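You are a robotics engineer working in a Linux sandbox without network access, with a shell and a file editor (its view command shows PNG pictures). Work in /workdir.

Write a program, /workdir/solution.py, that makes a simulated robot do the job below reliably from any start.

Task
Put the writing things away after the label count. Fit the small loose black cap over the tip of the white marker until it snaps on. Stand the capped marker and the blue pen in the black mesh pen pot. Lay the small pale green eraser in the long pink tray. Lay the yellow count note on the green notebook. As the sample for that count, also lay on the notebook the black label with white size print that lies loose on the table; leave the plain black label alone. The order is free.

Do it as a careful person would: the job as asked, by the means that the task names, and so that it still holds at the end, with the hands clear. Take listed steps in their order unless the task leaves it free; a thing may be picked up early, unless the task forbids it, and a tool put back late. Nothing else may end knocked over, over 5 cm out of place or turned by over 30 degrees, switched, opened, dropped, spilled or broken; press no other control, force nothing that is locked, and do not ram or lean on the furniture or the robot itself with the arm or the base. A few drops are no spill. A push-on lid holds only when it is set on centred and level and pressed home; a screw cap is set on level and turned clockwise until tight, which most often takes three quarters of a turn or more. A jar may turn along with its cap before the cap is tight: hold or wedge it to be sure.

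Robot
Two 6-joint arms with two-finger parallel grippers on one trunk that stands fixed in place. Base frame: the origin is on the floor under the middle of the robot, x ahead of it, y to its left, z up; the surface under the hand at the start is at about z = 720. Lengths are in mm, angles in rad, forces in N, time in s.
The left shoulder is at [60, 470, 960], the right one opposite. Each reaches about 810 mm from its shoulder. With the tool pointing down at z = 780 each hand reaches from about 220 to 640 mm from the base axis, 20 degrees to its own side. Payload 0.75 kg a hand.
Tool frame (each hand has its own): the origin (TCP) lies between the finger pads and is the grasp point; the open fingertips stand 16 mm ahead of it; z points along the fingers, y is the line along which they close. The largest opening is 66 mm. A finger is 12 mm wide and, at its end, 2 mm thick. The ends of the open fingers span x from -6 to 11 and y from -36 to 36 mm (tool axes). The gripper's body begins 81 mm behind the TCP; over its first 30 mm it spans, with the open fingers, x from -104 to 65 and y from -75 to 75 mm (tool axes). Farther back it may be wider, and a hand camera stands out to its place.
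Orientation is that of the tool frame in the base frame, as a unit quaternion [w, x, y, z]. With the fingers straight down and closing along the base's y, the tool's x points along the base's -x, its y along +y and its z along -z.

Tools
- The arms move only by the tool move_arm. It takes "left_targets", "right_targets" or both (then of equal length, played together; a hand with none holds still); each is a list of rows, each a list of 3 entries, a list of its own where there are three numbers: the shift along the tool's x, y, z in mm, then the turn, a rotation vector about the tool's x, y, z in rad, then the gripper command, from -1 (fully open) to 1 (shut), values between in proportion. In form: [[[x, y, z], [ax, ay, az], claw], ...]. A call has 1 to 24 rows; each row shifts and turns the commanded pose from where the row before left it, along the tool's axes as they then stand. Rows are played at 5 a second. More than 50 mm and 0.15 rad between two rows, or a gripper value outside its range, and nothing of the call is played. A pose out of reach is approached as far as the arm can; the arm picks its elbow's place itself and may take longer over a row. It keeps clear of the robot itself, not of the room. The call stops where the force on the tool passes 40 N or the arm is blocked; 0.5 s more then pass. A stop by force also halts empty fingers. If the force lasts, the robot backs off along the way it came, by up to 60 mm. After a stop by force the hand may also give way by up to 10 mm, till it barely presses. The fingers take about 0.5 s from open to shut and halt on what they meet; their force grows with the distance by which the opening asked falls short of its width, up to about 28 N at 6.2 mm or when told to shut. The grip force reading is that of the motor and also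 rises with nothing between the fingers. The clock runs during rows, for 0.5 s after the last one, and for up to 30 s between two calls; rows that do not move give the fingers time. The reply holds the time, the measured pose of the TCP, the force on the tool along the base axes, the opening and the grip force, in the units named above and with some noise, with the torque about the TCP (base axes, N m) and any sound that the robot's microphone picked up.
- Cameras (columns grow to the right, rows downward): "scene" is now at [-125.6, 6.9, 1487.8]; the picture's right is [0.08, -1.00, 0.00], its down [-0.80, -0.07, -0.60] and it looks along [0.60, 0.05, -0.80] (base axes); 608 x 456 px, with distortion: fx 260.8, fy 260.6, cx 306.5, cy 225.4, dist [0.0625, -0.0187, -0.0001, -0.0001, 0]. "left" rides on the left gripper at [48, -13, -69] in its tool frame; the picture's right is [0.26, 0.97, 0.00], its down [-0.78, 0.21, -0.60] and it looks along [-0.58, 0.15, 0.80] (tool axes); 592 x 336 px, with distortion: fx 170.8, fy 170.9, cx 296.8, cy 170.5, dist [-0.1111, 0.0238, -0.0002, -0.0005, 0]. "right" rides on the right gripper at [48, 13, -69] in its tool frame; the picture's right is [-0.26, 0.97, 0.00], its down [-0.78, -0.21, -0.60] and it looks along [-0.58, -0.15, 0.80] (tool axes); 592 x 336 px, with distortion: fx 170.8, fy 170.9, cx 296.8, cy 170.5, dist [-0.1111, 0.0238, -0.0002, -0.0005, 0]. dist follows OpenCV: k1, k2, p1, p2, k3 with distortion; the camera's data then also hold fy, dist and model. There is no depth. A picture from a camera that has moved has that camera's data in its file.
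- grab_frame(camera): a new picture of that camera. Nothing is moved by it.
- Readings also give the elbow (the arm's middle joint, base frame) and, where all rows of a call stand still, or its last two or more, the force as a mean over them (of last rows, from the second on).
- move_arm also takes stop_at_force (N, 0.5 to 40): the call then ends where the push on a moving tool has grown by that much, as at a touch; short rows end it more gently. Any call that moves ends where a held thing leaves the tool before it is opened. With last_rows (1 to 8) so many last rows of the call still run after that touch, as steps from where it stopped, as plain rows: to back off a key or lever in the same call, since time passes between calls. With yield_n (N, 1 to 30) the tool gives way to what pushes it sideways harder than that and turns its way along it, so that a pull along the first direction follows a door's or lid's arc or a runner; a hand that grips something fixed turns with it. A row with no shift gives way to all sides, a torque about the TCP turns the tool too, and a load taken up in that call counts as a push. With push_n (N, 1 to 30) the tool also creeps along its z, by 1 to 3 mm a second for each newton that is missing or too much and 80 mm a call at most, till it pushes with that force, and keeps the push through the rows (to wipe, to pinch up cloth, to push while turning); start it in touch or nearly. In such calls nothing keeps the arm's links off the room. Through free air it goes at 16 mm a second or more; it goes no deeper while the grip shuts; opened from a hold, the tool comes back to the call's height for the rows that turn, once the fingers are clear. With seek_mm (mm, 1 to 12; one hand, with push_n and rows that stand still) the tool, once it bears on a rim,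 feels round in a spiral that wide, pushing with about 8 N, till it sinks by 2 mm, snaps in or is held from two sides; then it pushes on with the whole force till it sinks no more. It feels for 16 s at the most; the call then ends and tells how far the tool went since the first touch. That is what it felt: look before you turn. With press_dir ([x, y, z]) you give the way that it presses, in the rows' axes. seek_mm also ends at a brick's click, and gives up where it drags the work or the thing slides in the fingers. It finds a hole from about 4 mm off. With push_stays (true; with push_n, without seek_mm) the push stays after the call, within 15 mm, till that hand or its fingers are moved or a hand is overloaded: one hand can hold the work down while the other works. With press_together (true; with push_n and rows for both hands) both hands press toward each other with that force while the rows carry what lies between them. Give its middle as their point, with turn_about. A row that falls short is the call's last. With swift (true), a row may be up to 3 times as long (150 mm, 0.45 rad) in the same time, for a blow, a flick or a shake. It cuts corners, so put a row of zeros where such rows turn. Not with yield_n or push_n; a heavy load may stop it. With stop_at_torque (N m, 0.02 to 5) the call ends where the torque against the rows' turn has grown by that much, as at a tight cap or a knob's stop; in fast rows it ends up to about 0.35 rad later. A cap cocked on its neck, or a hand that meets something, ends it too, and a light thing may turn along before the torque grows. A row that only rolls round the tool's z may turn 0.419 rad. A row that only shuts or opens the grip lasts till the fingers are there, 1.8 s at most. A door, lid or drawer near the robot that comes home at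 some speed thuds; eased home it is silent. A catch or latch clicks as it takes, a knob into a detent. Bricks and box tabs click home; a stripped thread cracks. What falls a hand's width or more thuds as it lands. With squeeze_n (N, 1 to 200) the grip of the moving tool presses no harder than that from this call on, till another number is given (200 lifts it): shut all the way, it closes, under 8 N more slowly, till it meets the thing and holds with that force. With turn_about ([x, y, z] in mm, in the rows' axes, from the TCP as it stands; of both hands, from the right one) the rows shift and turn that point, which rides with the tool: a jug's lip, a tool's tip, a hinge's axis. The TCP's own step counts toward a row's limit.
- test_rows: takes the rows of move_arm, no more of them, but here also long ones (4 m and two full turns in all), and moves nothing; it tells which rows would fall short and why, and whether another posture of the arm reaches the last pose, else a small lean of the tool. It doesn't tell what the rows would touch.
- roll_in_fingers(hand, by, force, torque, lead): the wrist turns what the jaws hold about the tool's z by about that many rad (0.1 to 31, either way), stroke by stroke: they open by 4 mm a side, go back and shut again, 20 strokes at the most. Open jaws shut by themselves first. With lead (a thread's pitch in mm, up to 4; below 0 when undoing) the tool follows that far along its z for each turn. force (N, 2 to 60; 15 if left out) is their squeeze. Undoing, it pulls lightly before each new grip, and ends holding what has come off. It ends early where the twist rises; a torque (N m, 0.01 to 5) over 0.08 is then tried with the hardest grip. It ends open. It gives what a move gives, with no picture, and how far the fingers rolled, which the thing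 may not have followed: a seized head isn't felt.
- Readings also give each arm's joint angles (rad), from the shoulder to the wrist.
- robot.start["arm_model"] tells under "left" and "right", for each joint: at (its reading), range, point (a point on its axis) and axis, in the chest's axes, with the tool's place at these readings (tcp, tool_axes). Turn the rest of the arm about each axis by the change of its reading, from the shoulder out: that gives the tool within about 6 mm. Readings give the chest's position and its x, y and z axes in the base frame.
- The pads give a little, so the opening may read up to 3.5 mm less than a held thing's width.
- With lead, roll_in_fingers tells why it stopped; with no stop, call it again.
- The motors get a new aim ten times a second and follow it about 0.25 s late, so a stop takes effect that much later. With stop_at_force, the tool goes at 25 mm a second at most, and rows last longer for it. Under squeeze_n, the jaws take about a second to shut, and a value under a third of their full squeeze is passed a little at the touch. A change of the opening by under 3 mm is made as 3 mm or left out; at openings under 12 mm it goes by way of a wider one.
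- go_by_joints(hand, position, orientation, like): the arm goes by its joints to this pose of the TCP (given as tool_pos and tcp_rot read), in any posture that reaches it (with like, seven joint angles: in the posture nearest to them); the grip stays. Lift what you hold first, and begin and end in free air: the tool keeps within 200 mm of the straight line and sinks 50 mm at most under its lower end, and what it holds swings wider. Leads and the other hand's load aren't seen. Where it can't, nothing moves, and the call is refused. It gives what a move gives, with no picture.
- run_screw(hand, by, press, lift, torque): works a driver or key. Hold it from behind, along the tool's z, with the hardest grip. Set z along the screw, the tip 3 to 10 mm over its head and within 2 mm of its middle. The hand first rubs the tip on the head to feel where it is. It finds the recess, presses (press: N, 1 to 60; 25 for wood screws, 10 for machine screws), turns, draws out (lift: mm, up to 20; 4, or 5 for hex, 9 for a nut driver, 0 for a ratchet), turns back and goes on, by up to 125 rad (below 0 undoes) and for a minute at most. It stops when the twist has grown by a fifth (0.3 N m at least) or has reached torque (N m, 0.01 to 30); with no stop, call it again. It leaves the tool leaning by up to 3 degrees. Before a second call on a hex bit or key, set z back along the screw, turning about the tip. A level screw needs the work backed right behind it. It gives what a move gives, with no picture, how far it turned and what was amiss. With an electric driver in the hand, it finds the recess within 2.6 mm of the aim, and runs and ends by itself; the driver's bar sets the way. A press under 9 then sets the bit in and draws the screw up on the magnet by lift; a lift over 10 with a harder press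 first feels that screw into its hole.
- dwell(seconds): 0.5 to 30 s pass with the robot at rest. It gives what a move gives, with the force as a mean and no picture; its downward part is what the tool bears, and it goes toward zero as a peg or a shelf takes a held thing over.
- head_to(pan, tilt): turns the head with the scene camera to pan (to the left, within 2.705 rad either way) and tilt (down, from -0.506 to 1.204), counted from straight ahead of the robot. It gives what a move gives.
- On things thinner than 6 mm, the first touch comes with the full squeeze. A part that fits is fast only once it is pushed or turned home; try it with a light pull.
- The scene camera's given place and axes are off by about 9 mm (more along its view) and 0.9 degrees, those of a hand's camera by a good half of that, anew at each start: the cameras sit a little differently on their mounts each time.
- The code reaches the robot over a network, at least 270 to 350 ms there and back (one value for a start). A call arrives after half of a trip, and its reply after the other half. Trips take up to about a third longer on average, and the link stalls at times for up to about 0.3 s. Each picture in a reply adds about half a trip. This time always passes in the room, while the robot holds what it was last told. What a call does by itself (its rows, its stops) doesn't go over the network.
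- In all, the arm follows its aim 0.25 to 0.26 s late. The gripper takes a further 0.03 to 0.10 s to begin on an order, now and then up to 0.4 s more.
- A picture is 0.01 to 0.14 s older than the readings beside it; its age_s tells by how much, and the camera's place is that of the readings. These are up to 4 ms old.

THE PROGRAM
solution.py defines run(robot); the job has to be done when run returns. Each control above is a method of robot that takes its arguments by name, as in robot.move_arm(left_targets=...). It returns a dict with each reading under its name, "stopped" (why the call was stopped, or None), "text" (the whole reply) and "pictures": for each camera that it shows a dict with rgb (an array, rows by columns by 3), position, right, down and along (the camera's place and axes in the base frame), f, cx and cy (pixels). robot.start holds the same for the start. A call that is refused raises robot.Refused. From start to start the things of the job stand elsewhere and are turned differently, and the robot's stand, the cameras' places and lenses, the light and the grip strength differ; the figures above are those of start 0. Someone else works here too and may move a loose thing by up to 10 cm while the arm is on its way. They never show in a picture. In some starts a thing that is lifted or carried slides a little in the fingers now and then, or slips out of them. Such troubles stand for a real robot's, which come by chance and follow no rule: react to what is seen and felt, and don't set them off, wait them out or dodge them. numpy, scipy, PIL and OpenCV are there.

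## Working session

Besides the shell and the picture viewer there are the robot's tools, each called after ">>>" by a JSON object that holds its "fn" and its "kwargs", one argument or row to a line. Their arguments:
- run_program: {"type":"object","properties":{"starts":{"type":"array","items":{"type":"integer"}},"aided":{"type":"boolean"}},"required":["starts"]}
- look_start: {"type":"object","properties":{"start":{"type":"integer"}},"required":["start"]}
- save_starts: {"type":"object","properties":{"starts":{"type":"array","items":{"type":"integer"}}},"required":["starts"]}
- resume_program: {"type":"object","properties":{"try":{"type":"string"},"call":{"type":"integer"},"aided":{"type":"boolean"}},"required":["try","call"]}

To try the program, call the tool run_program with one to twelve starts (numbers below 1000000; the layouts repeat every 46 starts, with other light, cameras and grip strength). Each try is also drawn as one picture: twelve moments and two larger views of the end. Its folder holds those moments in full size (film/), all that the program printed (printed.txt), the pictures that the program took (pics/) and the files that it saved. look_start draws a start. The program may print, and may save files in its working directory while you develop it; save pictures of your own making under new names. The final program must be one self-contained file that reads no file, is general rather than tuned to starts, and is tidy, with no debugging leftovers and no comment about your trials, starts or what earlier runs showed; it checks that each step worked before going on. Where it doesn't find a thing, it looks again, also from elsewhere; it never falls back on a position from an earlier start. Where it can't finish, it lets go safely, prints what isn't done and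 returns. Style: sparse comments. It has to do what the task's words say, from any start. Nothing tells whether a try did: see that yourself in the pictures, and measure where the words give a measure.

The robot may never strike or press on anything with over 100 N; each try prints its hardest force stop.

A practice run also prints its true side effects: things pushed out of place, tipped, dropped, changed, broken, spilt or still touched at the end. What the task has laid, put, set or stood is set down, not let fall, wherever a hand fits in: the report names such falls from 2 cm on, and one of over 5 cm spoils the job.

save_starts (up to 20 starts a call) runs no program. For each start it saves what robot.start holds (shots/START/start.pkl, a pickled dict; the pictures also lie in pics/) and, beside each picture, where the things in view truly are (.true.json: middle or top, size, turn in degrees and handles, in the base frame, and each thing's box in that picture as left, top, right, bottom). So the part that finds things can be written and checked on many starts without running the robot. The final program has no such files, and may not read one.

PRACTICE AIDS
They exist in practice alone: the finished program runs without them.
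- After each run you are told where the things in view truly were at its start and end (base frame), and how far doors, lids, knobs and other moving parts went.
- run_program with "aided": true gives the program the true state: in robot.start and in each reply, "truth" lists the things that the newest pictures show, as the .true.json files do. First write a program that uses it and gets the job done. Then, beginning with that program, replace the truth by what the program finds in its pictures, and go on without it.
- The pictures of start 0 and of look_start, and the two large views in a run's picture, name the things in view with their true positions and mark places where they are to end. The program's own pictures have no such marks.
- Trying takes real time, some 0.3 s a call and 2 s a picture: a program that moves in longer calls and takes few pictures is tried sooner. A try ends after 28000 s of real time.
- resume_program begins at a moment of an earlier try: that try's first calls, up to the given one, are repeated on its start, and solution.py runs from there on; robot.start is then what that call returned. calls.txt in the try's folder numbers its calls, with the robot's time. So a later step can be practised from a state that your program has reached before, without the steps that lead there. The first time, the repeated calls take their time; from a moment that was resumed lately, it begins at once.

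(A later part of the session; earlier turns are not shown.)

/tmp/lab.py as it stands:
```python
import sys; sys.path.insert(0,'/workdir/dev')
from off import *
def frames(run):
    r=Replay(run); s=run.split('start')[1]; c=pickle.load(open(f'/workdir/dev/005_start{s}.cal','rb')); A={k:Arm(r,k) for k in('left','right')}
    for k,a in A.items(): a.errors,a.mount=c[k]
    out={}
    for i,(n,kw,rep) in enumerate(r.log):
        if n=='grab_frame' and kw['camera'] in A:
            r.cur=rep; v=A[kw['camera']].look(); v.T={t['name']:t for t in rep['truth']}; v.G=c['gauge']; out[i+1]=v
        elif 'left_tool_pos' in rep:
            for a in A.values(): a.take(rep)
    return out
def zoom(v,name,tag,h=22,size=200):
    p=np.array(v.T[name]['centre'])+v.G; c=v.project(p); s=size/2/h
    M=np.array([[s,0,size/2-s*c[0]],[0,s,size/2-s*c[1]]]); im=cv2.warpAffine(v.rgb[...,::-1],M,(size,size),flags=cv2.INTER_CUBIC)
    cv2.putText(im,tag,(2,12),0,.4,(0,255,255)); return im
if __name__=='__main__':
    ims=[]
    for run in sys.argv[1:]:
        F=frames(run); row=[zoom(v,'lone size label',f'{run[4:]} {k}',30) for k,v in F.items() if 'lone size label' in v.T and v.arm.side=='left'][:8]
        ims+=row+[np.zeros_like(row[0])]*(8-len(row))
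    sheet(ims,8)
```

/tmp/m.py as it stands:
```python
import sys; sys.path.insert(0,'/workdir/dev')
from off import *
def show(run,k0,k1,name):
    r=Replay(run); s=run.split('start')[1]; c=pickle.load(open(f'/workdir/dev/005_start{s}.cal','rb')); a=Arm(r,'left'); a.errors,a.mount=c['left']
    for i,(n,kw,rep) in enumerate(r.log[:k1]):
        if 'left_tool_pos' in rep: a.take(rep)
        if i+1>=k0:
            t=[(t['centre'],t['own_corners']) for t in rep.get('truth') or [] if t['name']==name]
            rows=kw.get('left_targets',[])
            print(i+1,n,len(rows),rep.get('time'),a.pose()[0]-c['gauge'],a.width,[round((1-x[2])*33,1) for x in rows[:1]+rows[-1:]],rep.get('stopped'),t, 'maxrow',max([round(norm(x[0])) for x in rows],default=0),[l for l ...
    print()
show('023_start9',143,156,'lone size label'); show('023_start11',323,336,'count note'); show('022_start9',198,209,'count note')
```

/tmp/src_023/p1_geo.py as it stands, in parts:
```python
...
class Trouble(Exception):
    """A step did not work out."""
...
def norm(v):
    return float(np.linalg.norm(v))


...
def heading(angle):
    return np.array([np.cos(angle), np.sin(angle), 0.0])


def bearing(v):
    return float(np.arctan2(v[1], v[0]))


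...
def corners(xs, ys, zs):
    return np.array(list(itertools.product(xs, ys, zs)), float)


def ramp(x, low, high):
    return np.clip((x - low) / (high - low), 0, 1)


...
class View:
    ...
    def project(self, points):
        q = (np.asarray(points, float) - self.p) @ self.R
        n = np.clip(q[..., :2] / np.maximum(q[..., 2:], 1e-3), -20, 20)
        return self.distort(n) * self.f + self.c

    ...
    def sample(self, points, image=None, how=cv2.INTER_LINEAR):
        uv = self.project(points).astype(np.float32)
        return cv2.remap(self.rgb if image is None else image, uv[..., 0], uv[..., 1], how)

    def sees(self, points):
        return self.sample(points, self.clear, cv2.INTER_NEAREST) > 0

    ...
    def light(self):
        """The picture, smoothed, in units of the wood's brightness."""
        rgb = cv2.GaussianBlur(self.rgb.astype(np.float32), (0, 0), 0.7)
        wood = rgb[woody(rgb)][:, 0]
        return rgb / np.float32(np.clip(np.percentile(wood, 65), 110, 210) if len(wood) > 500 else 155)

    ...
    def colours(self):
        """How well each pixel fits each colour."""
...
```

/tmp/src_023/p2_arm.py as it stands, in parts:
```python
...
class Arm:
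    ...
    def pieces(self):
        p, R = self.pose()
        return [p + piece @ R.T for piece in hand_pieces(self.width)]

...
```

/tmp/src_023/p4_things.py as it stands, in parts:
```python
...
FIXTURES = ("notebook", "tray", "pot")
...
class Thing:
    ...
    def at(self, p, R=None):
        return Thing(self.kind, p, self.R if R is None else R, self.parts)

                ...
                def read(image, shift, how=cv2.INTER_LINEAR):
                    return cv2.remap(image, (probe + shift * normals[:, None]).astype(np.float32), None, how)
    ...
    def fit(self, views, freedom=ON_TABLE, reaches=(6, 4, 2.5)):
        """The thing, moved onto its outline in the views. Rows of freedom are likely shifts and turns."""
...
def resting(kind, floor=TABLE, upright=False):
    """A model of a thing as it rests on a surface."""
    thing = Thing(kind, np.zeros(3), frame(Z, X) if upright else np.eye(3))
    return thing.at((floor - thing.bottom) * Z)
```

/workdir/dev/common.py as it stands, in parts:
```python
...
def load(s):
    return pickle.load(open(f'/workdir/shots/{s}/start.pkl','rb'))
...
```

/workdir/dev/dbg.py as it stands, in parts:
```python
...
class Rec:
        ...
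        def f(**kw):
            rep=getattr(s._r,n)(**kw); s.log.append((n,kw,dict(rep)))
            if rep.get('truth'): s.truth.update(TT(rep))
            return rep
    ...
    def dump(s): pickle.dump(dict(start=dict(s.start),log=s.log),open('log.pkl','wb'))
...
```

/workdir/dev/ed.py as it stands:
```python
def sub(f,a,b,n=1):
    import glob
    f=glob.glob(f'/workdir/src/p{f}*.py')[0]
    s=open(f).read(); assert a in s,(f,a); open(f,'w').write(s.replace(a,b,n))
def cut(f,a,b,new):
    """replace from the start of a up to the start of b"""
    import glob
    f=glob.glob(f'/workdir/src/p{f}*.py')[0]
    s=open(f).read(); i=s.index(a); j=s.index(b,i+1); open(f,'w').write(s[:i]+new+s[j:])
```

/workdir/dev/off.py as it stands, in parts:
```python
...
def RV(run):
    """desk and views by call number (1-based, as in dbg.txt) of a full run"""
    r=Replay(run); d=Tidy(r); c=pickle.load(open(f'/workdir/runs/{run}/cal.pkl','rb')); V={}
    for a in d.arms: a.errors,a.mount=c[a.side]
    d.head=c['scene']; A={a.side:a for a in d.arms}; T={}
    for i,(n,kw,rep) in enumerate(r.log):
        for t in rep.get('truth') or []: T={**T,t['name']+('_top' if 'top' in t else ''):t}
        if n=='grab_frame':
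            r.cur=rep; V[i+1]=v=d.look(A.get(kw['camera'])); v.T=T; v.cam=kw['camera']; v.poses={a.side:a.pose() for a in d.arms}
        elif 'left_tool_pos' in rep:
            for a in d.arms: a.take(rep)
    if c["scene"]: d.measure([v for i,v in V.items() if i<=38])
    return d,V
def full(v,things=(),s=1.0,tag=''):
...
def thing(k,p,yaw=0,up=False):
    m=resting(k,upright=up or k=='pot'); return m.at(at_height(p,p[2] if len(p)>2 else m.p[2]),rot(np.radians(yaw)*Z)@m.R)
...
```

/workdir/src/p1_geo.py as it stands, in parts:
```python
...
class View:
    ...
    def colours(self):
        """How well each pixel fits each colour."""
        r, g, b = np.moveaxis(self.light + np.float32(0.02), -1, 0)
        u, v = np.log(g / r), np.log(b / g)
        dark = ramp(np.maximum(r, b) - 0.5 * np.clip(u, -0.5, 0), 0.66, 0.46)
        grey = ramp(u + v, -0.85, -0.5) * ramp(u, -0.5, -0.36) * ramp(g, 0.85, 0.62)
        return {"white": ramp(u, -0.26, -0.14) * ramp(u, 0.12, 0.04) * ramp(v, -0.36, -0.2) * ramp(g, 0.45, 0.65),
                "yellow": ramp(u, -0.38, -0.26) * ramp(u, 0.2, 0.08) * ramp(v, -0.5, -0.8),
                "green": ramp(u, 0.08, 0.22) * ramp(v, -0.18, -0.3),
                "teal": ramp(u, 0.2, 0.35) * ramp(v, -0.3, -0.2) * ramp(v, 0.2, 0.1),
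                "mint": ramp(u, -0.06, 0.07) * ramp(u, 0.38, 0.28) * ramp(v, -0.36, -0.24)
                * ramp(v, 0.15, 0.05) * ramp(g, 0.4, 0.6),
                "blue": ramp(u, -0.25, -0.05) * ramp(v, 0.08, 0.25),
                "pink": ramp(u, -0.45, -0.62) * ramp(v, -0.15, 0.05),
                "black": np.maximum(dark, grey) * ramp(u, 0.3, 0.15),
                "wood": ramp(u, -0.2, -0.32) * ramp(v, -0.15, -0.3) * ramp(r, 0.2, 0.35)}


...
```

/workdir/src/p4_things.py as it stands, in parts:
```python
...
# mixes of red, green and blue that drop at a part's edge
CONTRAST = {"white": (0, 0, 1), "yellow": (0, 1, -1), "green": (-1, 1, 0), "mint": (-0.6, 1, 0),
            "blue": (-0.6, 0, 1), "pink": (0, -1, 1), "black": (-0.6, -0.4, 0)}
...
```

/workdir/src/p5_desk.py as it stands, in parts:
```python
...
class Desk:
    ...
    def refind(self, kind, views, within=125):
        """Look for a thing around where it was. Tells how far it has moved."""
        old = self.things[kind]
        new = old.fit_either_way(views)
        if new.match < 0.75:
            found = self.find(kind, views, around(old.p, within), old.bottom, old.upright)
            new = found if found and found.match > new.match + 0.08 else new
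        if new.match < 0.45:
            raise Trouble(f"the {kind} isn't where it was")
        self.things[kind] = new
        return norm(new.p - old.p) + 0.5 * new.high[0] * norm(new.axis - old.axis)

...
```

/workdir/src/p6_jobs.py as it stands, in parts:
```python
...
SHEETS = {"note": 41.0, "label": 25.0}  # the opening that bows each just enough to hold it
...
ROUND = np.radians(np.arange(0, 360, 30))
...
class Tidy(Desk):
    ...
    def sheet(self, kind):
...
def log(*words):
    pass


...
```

View /workdir/dev/v/a.png

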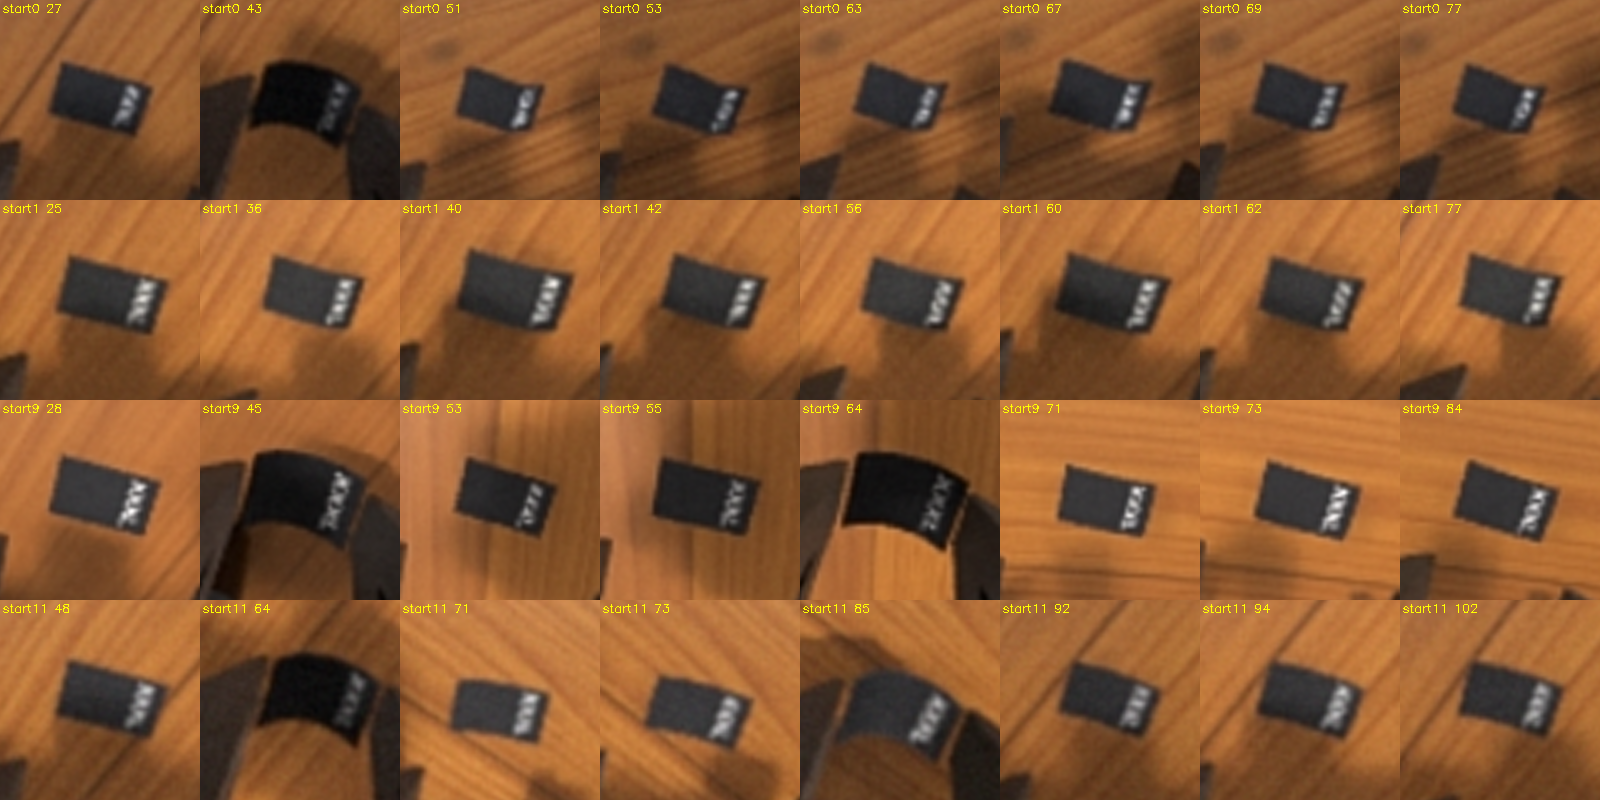

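```bash
cd /workdir; cat > /tmp/mv.py <<'E'
import pickle,sys,numpy as np
names=('pen','marker pen','marker cap','eraser','notebook','count note','lone size label','long pink tray','pen pot')
def moves(run,only=None,thr=6):
    D=pickle.load(open(f'/workdir/runs/{run}/log.pkl','rb')); last={}
    for i,(n,kw,rep) in enumerate([('start',{},D['start'])]+D['log']):
        for t in rep.get('truth') or []:
            if t['name'] in (only or names) and 'centre' in t:
                c=np.array(t['centre']); k=t['name']
                if k in last and np.linalg.norm(c-last[k][1])>thr: print('  ',k,last[k][0],'->',i,last[k][1],c,n,[x for x in kw if 'targets' in x],rep.get('left_tool_pos'),rep.get('right_tool_pos'))
                last[k]=(i,c)
if __name__=='__main__': moves(sys.argv[1],sys.argv[2:] or None)
E
python3 /tmp/mv.py 024_start0 pen; echo; python3 /tmp/mv.py 024_start16 "count note" "marker pen"; tail -12 runs/024_start16/dbg.txt | cut -c1-200;  echo; python3 /tmp/mv.py 024_start11 "count note" | tail -5; tail -8 runs/024_start11/dbg.txt | cut -c1-200; cat > /tmp/m2.py <<'E'
exec(open('/tmp/m.py').read().split("show('023")[0])
show('024_start1',28,40,'lone size label')
E
python3 /tmp/m2.py | cut -c1-250
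```

```text
   pen 43 -> 44 [323.  41. 725.] [407.  66. 725.] move_arm ['left_targets'] [291.8, 204.9, 772.8] [238.0, -466.6, 984.6]
   pen 138 -> 139 [407.  66. 725.] [403.  76. 724.] move_arm ['right_targets'] [237.5, 474.6, 976.7] [440.8, 58.0, 738.4]

   marker pen 32 -> 33 [415. -50. 732.] [415. -50. 759.] move_arm ['right_targets'] [245.6, 474.5, 979.6] [417.4, -43.9, 772.0]
   marker pen 33 -> 34 [415. -50. 759.] [ 371. -165.  765.] move_arm ['right_targets'] [245.5, 474.5, 979.6] [371.3, -155.6, 777.9]
   marker pen 34 -> 35 [ 371. -165.  765.] [ 368. -169.  738.] move_arm ['right_targets'] [245.5, 474.5, 979.7] [369.3, -159.1, 750.7]
   marker pen 35 -> 36 [ 368. -169.  738.] [ 368. -169.  727.] move_arm ['right_targets'] [245.5, 474.5, 979.7] [369.1, -159.5, 740.2]
[20|0] recover
[22|52] pick right marker
[24|0]  refind 2.54 marker [407.2 -53.7 726.7] yaw -1 up 0 m 0.89 true [414.0, -51.0, 727.0]
[30|65]  lowered right p [408.4 -52.1 721.9] lean 0 w 29.5 g 0.0 F [-2.1 -3.7  2.9] miss [ 1.1  1.6 -0.6]
[33|70]  holding right True 12.2
[33|70] picked right p [408.4 -52.5 753.9] lean 0 w 12.2 g 26.6 F [16.6 17.7 -7.6]
[33|70] set_down right marker
[39|83] set right p [ 360.8 -169.5  775.7] lean 0 w 23.0 g 0.0 F [ 1.   1.1 -9.7]
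[39|83] slide
[42|0]  !! slide Trouble the note isn't where it was
[42|0] FAIL the note isn't where it was
[42|0] recover

   count note 223 -> 224 [293. 203. 736.] [289. 205. 778.] move_arm ['left_targets'] [290.0, 208.0, 786.0] [245.0, -470.5, 986.7]
   count note 225 -> 226 [289. 205. 778.] [368.  30. 762.] move_arm ['left_targets'] [371.9, 30.1, 769.8] [245.0, -470.5, 986.7]
   count note 226 -> 227 [368.  30. 762.] [367.  30. 739.] move_arm ['left_targets'] [371.4, 29.4, 746.7] [245.0, -470.5, 986.7]
   count note 227 -> 228 [367.  30. 739.] [367.  30. 729.] move_arm ['left_targets'] [371.1, 29.2, 736.8] [245.0, -470.5, 986.8]
   count note 228 -> 229 [367.  30. 729.] [368.  30. 720.] move_arm ['left_targets'] [371.4, 28.8, 736.9] [245.0, -470.5, 986.8]
[220|398] roll -0.09 [-0.7  0.4 -3. ]
[225|0] share 1.0
[225|0] LIFT note 41 36.5 way 1 before [721. 721. 720. 720.] 721.0 [[-21, 20, -2], [23, 20, -3], [23, -16, -2], [-22, -16, -1]] 1 hump 14.0
[225|0] set_down left note
[232|423] set left p [367.6  27.8 776.8] lean 1 w 52.6 g 0.1 F [ 2.3 -2.9 -8.1]
[233|0] RESULT note 41 got True lifted True err 2.37 len 46.11 face 1 open 1.0 top 721.0 [721. 721. 720. 720.]
[235|0] FAIL the note isn't where it was
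[235|0] recover
28 move_arm 4 72.0 [285.1  15.7 720. ] 33.1 [33.0, 33.0] None [([283.0, 12.0, 721.0], [[270.0, 14.0, 721.0], [274.0, 1.0, 721.0], [297.0, 9.0, 721.0], [292.0, 22.0, 721.0]])] maxrow 3 []
29 move_arm 2 73.4 [284.6  16.4 720. ] 33.1 [33.0, 33.0] None [([283.0, 12.0, 721.0], [[270.0, 14.0, 721.0], [274.0, 1.0, 721.0], [297.0, 9.0, 721.0], [292.0, 22.0, 721.0]])] maxrow 2 []
30 move_arm 2 74.8 [284.8  13.6 721.6] 33.1 [33.0, 33.0] None [([283.0, 12.0, 721.0], [[270.0, 14.0, 721.0], [274.0, 1.0, 721.0], [297.0, 9.0, 721.0], [292.0, 22.0, 721.0]])] maxrow 3 []
31 move_arm 4 76.6 [284.8  13.9 719.8] 33.1 [33.0, 33.0] None [([283.0, 12.0, 721.0], [[270.0, 14.0, 721.0], [274.0, 1.0, 721.0], [297.0, 9.0, 721.0], [292.0, 22.0, 721.0]])] maxrow 5 []
32 move_arm 4 78.3 [287.5  15.2 719.7] 26.6 [29.1, 25.0] None [([285.0, 13.0, 721.0], [[271.0, 15.0, 721.0], [276.0, 2.0, 721.0], [299.0, 11.0, 721.0], [293.0, 24.0, 721.0]])] maxrow 0 []
33 move_arm 4 80.0 [285.5  16.2 720.7] 25.2 [25.0, 25.0] stopped in row 4 (left hand): the held thing left the tool; the commanded pose is now the measured one [([283.0, 14.0, 722.0], [[270.0, 17.0, 721.0], [275.0, 4.0, 721.0], [296.0, 12.0, 721.0], 
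34 move_arm 3 81.4 [285.6  16.  720.5] 22.0 [22.0, 22.0] None [([283.0, 14.0, 723.0], [[271.0, 17.0, 721.0], [276.0, 4.0, 721.0], [295.0, 11.0, 721.0], [290.0, 24.0, 721.0]])] maxrow 0 []
35 move_arm 6 83.7 [287.9  11.8 772.9] 22.0 [22.0, 22.0] None [([282.0, 14.0, 722.0], [[269.0, 17.0, 721.0], [274.0, 4.0, 721.0], [295.0, 12.0, 721.0], [290.0, 25.0, 721.0]])] maxrow 30 []
36 grab_frame 0 None [287.9  11.8 772.9] 22.0 [] None [([282.0, 14.0, 722.0], [[269.0, 17.0, 721.0], [274.0, 4.0, 721.0], [295.0, 12.0, 721.0], [290.0, 25.0, 721.0]])] maxrow 0 []
37 move_arm 6 86.4 [286.8   8.4 737.5] 22.0 [22.0, 22.0] None [([282.0, 14.0, 722.0], [[269.0, 17.0, 721.0], [274.0, 4.0, 721.0], [295.0, 12.0, 721.0], [290.0, 25.0, 721.0]])] maxrow 27 []
38 move_arm 5 88.3 [286.5   7.3 736.1] 33.1 [25.7, 33.0] None [([282.0, 14.0, 722.0], [[269.0, 17.0, 721.0], [274.0, 4.0, 721.0], [295.0, 12.0, 721.0], [290.0, 25.0, 721.0]])] maxrow 0 []
39 move_arm 2 89.6 [286.2  11.6 750.9] 33.1 [33.0, 33.0] None [([282.0, 14.0, 722.0], [[269.0, 17.0, 721.0], [274.0, 4.0, 721.0], [295.0, 12.0, 721.0], [290.0, 25.0, 721.0]])] maxrow 37 []
40 grab_frame 0 None [286.2  11.6 750.9] 33.1 [] None [([282.0, 14.0, 722.0], [[269.0, 17.0, 721.0], [274.0, 4.0, 721.0], [295.0, 12.0, 721.0], [290.0, 25.0, 721.0]])] maxrow 0 []
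```

```bash
cd /workdir; cat > /tmp/a.py <<'E'
import sys; sys.path.insert(0,'/workdir/dev'); sys.path.insert(0,'/tmp')
from lab import *
ims=[]
for run,k in(('024_start16',42),('024_start11',235)):
    F=frames(run); v=F[k]; t=v.T['count note']; c=np.array(t['own_corners'])
    th=thing('note',(np.array(t['centre'])+v.G)[:2],np.degrees(bearing(c[1]-c[0]))); f=th.fit([v]); print(f.match,f.p-th.p)
    ims+=[full(v,[f],1.3)]
    y=cv2.resize(np.uint8(255*np.dstack([v.colours['yellow'],v.colours['wood'],v.colours['white']])),None,fx=1.3,fy=1.3)[:ims[0].shape[0],:ims[0].shape[1]]
    o=np.zeros_like(ims[0]); o[:y.shape[0],:y.shape[1]]=y; ims.append(o)
    u=v.project(th.p).astype(int); print(v.rgb[u[1],u[0]],v.light[u[1],u[0]])
sheet(ims,2)
E
python3 /tmp/a.py; for r in runs/021_*; do echo $r; python3 - <<E
import sys; sys.path.insert(0,'/tmp')
import pickle,numpy as np
from mv import names
D=pickle.load(open('$r/log.pkl','rb')); last={}; H=None
for i,(n,kw,rep) in enumerate([('start',{},D['start'])]+D['log']):
    Hp=H
    if 'left_tool_pos' in rep: H=np.array([rep['left_tool_pos'],rep['right_tool_pos']])
    for t in rep.get('truth') or []:
        if t['name'] in names and 'centre' in t:
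            c=np.array(t['centre']); k=t['name']
            if k in last and np.linalg.norm(c-last[k][1])>3 and abs(c[2]-last[k][1][2])<2 and (min(np.linalg.norm(Hp-last[k][1],axis=1).min(),np.linalg.norm(H-c,axis=1).min())>70 or k in('notebook','pen pot','long pink tray')): print('  ',k,last[k][0],'->',i,last[k][1],c,Hp.round().tolist(),H.round().tolist())
            last[k]=(i,c)
E
done
```

```text
0.28346506423661216 [1.8 1.9 0. ]
[210 216 137] [1.2 1.2 0.8]
0.3925315067248922 [1.8 0.2 0. ]
[253 251 151] [1.2 1.2 0.7]
runs/021_start15
   notebook 86 -> 87 [299. 281. 726.] [290. 219. 726.] [[308.0, 274.0, 789.0], [241.0, -467.0, 984.0]] [[307.0, 273.0, 766.0], [241.0, -467.0, 984.0]]
   marker pen 174 -> 175 [ 366. -343.  788.] [ 369. -343.  789.] [[238.0, 472.0, 973.0], [373.0, -346.0, 864.0]] [[238.0, 473.0, 973.0], [373.0, -346.0, 864.0]]
runs/021_start23
runs/021_start26
runs/021_start36
   pen 188 -> 189 [307.  13. 726.] [279.  60. 726.] [[399.0, 175.0, 904.0], [246.0, -478.0, 985.0]] [[322.0, -2.0, 778.0], [246.0, -478.0, 985.0]]
runs/021_start38
   notebook 300 -> 301 [327. 331. 726.] [328. 328. 726.] [[318.0, 262.0, 751.0], [244.0, -478.0, 978.0]] [[319.0, 264.0, 751.0], [244.0, -478.0, 978.0]]
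runs/021_start4
   notebook 230 -> 231 [261. 254. 726.] [263. 249. 726.] [[265.0, 260.0, 750.0], [246.0, -467.0, 980.0]] [[265.0, 261.0, 750.0], [246.0, -467.0, 980.0]]
```

View /workdir/dev/v/a.png

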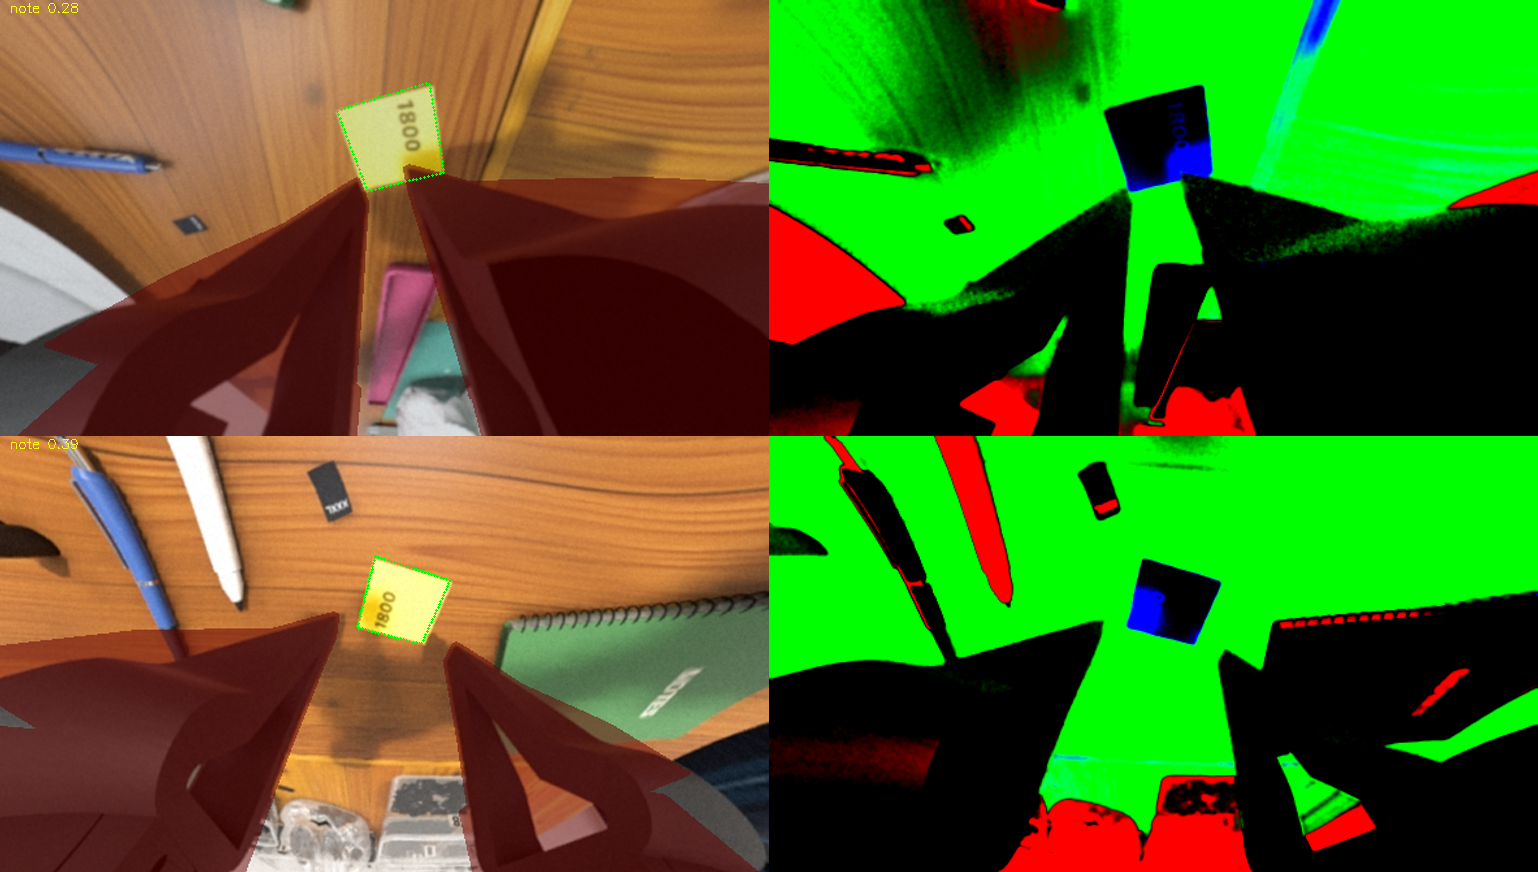

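```bash
cd /workdir; ls runs | tr '\n' ' '; ls dev; du -sh runs; cat > /tmp/cs.py <<'E'
import sys; sys.path.insert(0,'/workdir/dev'); sys.path.insert(0,'/tmp')
from lab import *
NAMES={'marker':'marker pen','pen':'pen','cap':'marker cap','eraser':'eraser','note':'count note','label':'lone size label','notebook':'notebook','tray':'long pink tray'}
def views_of(run):
    if os.path.exists(f'/workdir/runs/{run}/cal.pkl'):
        d,V=RV(run); return {k:v for k,v in V.items() if v.cam!='scene'}
    return frames(run)
def samples(run):
    out=[]
    for k,v in views_of(run).items():
        for kind,n in NAMES.items():
            if n not in v.T or kind in('cap',): continue
            t=v.T[n]; p=np.array(t['centre'],float)+getattr(v,'G',0)
            if abs(p[2]-resting(kind).p[2])>3 and not (kind in SHEETS and abs(p[2]-734)<2): continue
            if kind in SHEETS:
                c=np.array(t['own_corners']); e=max((c[i]-c[i-1] for i in range(4)),key=norm); yaw=np.degrees(bearing(e))
            else: yaw=t.get('yaw',0)+{'marker':90,'pen':180}.get(kind,0)
            th=thing(kind,p if kind in SHEETS else p[:2],yaw)
            if norm(v.p-th.p)>330 or v.sees(np.vstack(th.pieces())[None]).mean()<(0.99 if kind not in FIXTURES else .4): continue
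            f=th.fit([v],reaches=(9,6,4,2.5)); lo,hi=f.painted.min(0),f.painted.max(0)
            loc=corners(np.linspace(lo[0],hi[0],9)[2:-2],np.linspace(lo[1],hi[1],7)[2:-2],[hi[2]*.8]); pts=(f.p+loc@f.R.T)[None]
            ok=v.sees(pts)[0]
            if ok.sum()<5: continue
            L=np.median(v.sample(pts,v.light)[0][ok],0)+.02
            out.append((run,k,kind,f.match,float(v.sample(pts,v.colours[f.colour])[0][ok].mean()),np.log(L[1]/L[0]),np.log(L[2]/L[1]),L[1],norm(v.p-th.p),norm(f.p-th.p)))
    return out
if __name__=='__main__':
    out=[]
    for run in sys.argv[2:]:
        try: out+=samples(run)
        except Exception as e: print(run,repr(e))
    pickle.dump(out,open(sys.argv[1],'wb'))
E
export OMP_NUM_THREADS=1; (python3 /tmp/cs.py /tmp/cs1.pkl $(ls runs | grep -E "^021|^024") & python3 /tmp/cs.py /tmp/cs2.pkl $(ls runs | grep -E "^005|^023|^020"); wait); cat > /tmp/cp.py <<'E'
import pickle,numpy as np,glob
np.set_printoptions(precision=2,suppress=True,linewidth=200)
S=sum((pickle.load(open(f,'rb')) for f in glob.glob('/tmp/cs?.pkl')),[])
for kind in sorted({s[2] for s in S}):
    A=np.array([s[3:] for s in S if s[2]==kind]); print(kind,len(A))
    for n,c in zip(('match','share','u','v','g'),A.T): print('   ',n,np.percentile(c,[1,5,25,50,75,95,99]))
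E
python3 /tmp/cp.py
```

```text
003_start0 004_start0 004_start2 005_start0 005_start1 005_start11 005_start16 005_start4 005_start9 006_start0 007_start0 008_start0 009_start0 010_start0 011_start0 012_start1 013_start11 013_start16 013_start4 013_start9 014_start0 014_start1 015_start1 015_start9 016_start1 016_start16 016_start9 017_start11 018_start11 019_start2 019_start20 019_start38 019_start7 020_start0 020_start9 021_start15 021_start23 021_start26 021_start36 021_start38 021_start4 022_start0 022_start1 022_start9 023_start0 023_start1 023_start11 023_start9 024_start0 024_start1 024_start11 024_start16 024_start4 024_start9 004_start0.poses
004_start2.poses
005_start0.cal
005_start1.cal
005_start11.cal
005_start16.cal
005_start4.cal
005_start9.cal
ba0.py
base0.py
base1.py
cal1.py
common.py
dbg.py
ed.py
ev.py
f0.txt
f1.txt
fake.py
fing0.py
fit0.py
fr.py
fr2.py
full.py
geo.py
last.sh
mk.py
mont.py
off.py
replay.py
t.py
trace.py
v
x.py
2.3G	runs
eraser 39
    match [0.21 0.38 0.65 0.74 0.8  0.86 0.9 ]
    share [0.   0.17 0.9  1.   1.   1.   1.  ]
    u [-0.38 -0.19  0.14  0.16  0.19  0.22  0.24]
    v [-0.44 -0.2  -0.13 -0.11 -0.09 -0.06 -0.04]
    g [0.31 0.57 1.33 1.42 1.47 1.64 1.79]
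label 464
    match [0.56 0.68 0.77 0.86 0.9  0.93 0.95]
    share [0.78 0.83 0.9  0.96 1.   1.   1.  ]
    u [-0.28 -0.16 -0.05 -0.03 -0.01  0.02  0.04]
    v [-0.19 -0.06 -0.    0.02  0.04  0.08  0.1 ]
    g [0.16 0.18 0.26 0.31 0.32 0.35 0.4 ]
marker 148
    match [0.79 0.87 0.91 0.94 0.95 0.96 0.97]
    share [0.77 0.93 1.   1.   1.   1.   1.  ]
    u [-0.1  -0.08 -0.05 -0.03 -0.01  0.    0.01]
    v [-0.15 -0.09 -0.06 -0.04 -0.02  0.    0.  ]
    g [0.98 1.01 1.23 1.42 1.51 1.6  1.66]
note 321
    match [0.56 0.63 0.7  0.85 0.96 0.98 0.99]
    share [0.22 0.41 0.79 0.99 1.   1.   1.  ]
    u [-0.24 -0.22 -0.19 -0.15 -0.1  -0.    0.  ]
    v [-2.41 -2.2  -1.8  -1.5  -1.17 -0.25 -0.13]
    g [0.73 0.8  1.01 1.18 1.33 1.43 1.49]
notebook 146
    match [0.45 0.51 0.62 0.8  0.89 0.96 0.99]
    share [0.73 0.8  0.95 1.   1.   1.   1.  ]
    u [0.29 0.32 0.36 0.39 0.43 0.48 0.51]
    v [-0.55 -0.52 -0.49 -0.45 -0.39 -0.33 -0.3 ]
    g [0.54 0.56 0.64 0.81 0.85 0.91 0.96]
pen 117
    match [0.49 0.64 0.73 0.8  0.86 0.91 0.92]
    share [0.39 0.48 0.82 0.89 0.96 1.   1.  ]
    u [-0.15 -0.12  0.06  0.14  0.21  0.33  0.35]
    v [0.14 0.19 0.29 0.36 0.42 0.5  0.52]
    g [0.43 0.56 0.63 0.68 0.74 0.77 0.79]
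tray 49
    match [0.61 0.65 0.72 0.83 0.88 0.94 0.96]
    share [0.61 0.76 1.   1.   1.   1.   1.  ]
    u [-0.96 -0.89 -0.84 -0.82 -0.79 -0.71 -0.54]
    v [0.14 0.14 0.24 0.27 0.31 0.34 0.36]
    g [0.31 0.31 0.38 0.46 0.47 0.52 0.53]
```

```bash
cd /workdir; grep -h "refind" runs/02[01]_*/dbg.txt | sed -E 's/.*refind ([0-9.]+) ([a-z ]+) \[.* m ([0-9.]+).*/\2 \3/' | sort | awk '{k=$1; a[k]=a[k]" "$NF} END{for(k in a) print k":"a[k]}'; python3 - <<'E'
import pickle,glob
S=sum((pickle.load(open(f,'rb')) for f in glob.glob('/tmp/cs?.pkl')),[])
for kind in('eraser','label','notebook','pen','note'):
    for s in sorted([s for s in S if s[2]==kind],key=lambda s:s[3])[:5]: print(s[0],s[1],kind,*[round(float(x),2) for x in s[3:]])
E
```

```text
eraser: 0.60 0.66 0.71 0.72 0.79 0.87 0.89
notebook: 0.58 0.58 0.59 0.60 0.66 0.72 0.73 0.75 0.75 0.76 0.78 0.78 0.81
cap: 0.91 0.91 0.94 0.96 0.96 0.96
pen: 0.65 0.78 0.79 0.80 0.81 0.82 0.83 0.84 0.84 0.86
note: 0.90 0.91 0.91 0.92 0.92 0.92 0.93 0.93 0.93 0.93 0.93 0.93 0.94 0.94 0.94 0.95 0.95 0.95 0.95 0.95 0.96 0.96 0.97 0.97 0.97 0.98 0.98 0.98 0.98
marker: 0.90 0.91 0.93 0.94 0.95 0.96 0.96 0.96
pot: 0.55 0.56 0.57 0.58 0.60 0.60 0.62 0.65 0.66 0.69 0.71 0.74
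label: 0.70 0.72 0.74 0.76 0.78 0.80 0.80 0.81 0.81 0.82 0.82 0.84 0.84 0.85 0.85 0.85 0.86 0.86 0.87 0.88 0.88 0.88 0.88 0.89 0.89 0.90 0.90 0.90 0.90 0.90 0.91 0.91 0.91 0.91 0.91 0.91 0.92 0.92 0.92 0.93
tray: 0.66 0.72 0.73 0.91 0.93 0.95 0.98
020_start9 143 eraser 0.15 0.0 -0.26 -0.14 0.22 286.28 3.73
020_start9 258 eraser 0.32 0.01 -0.46 -0.54 0.59 269.52 5.68
005_start4 35 eraser 0.39 0.19 -0.18 -0.28 0.68 307.87 4.27
021_start4 33 eraser 0.42 0.81 0.18 -0.09 1.31 314.55 6.31
005_start9 10 eraser 0.51 0.25 -0.13 -0.19 0.47 301.64 2.61
024_start4 58 label 0.24 0.07 -0.43 -0.98 0.6 190.09 5.26
021_start4 24 label 0.41 0.74 -0.19 -0.29 0.28 289.79 6.65
023_start11 203 label 0.53 0.83 -0.01 -0.02 0.31 123.66 3.46
023_start11 221 label 0.54 0.81 -0.02 0.01 0.31 122.93 3.34
021_start23 264 label 0.55 0.93 -0.08 -0.05 0.3 235.24 4.92
024_start11 85 notebook 0.4 1.0 0.35 -0.41 0.66 224.07 2.55
020_start0 286 notebook 0.44 1.0 0.41 -0.38 0.66 209.2 2.67
024_start11 235 notebook 0.45 1.0 0.32 -0.38 0.62 250.62 7.27
023_start0 158 notebook 0.46 0.99 0.37 -0.35 0.56 189.91 6.73
024_start0 96 notebook 0.47 0.99 0.37 -0.33 0.63 215.49 3.42
021_start4 99 pen 0.47 0.64 0.04 0.2 0.74 255.38 10.1
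021_start4 103 pen 0.49 0.62 0.03 0.2 0.77 254.96 10.44
021_start4 108 pen 0.53 0.84 0.02 0.25 0.71 254.68 7.91
021_start4 128 pen 0.62 0.39 -0.15 0.14 0.62 311.58 9.83
021_start4 15 pen 0.63 0.86 0.14 0.28 0.77 247.68 4.01
024_start11 233 note 0.36 0.23 -0.0 -0.51 1.26 146.47 2.89
024_start11 235 note 0.39 0.25 -0.0 -0.49 1.22 136.75 2.88
024_start1 102 note 0.54 0.99 -0.13 -1.57 1.12 224.59 2.36
024_start1 119 note 0.56 0.96 -0.15 -1.51 1.09 225.8 2.43
023_start0 179 note 0.57 0.87 -0.16 -1.65 1.12 224.79 1.04
```

```bash
cd /workdir; python3 - <<'E'
import sys; sys.path.insert(0,'dev')
from ed import *
sub(1,'''ramp(u, 0.2, 0.08) * ramp(v, -0.5, -0.8),''','''ramp(u, 0.2, 0.08) * ramp(v - 0.28 * glare, -0.5, -0.8),''')
sub(1,'''        return {"white"''','''        glare = ramp(u, -0.16, -0.08)
        return {"white"''')
sub(4,'"yellow": (0, 1, -1)','"yellow": (0, 1, -0.35)')
sub(5,'''            new = found if found and found.match > new.match + 0.08 else new
        if new.match < 0.45:
            raise Trouble(f"the {kind} isn't where it was")
''','''            if found and (found.match > new.match + 0.08 or new.match < 0.45):
                new = found
            elif new.match < 0.45:
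                raise Trouble(f"the {kind} isn't where it was")
''')
E
python3 /tmp/a.py; cat > /tmp/b.py <<'E'
import sys,re; sys.path.insert(0,'/workdir/dev')
from off import *
ims=[]
for run in ('021_start4','021_start15','021_start36'):
    d,V=RV(run); txt=open(f'/workdir/runs/{run}/dbg.txt').read()
    for m in list(re.finditer(r'\[(\d+)\|\d+\] *confirmed (capped marker|pen)',txt)):
        k=int(m[1]); pm=list(re.finditer(r'refind [\d.]+ pot \[ *([-\d.]+) +([-\d.]+)',txt[:m.start()]))[-1]
        pot=thing('pot',(float(pm[1]),float(pm[2]))); v=V[k]
        f=pot.fit([v]); print(run,k,f.match,f.p-pot.p,[round(pot.at(pot.p+50*heading(a)).fit([v]).match,2) for a in ROUND[::2]])
        ims.append(full(v,[f],.85))
sheet(ims,3)
E
python3 /tmp/b.py
```

```text
0.7495966447413107 [2.3 1.6 0. ]
[210 216 137] [1.2 1.2 0.8]
0.7565553902574705 [2.4 0.2 0. ]
[253 251 151] [1.2 1.2 0.7]
021_start4 141 0.6106051931562992 [-1.3  0.   0. ] [0.14, 0.15, 0.17, 0.29, 0.17, 0.22]
021_start4 209 0.638476464725499 [-0.5 -0.1  0. ] [0.18, 0.21, 0.19, 0.11, 0.13, 0.13]
021_start15 178 0.7176045885793084 [1.4 0.5 0. ] [0.1, 0.08, 0.09, 0.15, 0.2, 0.15]
021_start15 248 0.7215420243107908 [-0.7 -2.8  0. ] [0.18, 0.18, 0.12, 0.11, 0.1, 0.14]
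021_start36 168 0.6540262304153592 [-0.9  0.7  0. ] [0.15, 0.17, 0.29, 0.26, 0.06, 0.09]
021_start36 290 0.65060140271003 [0.1 0.2 0. ] [0.09, 0.18, 0.18, 0.1, 0.09, 0.08]
```

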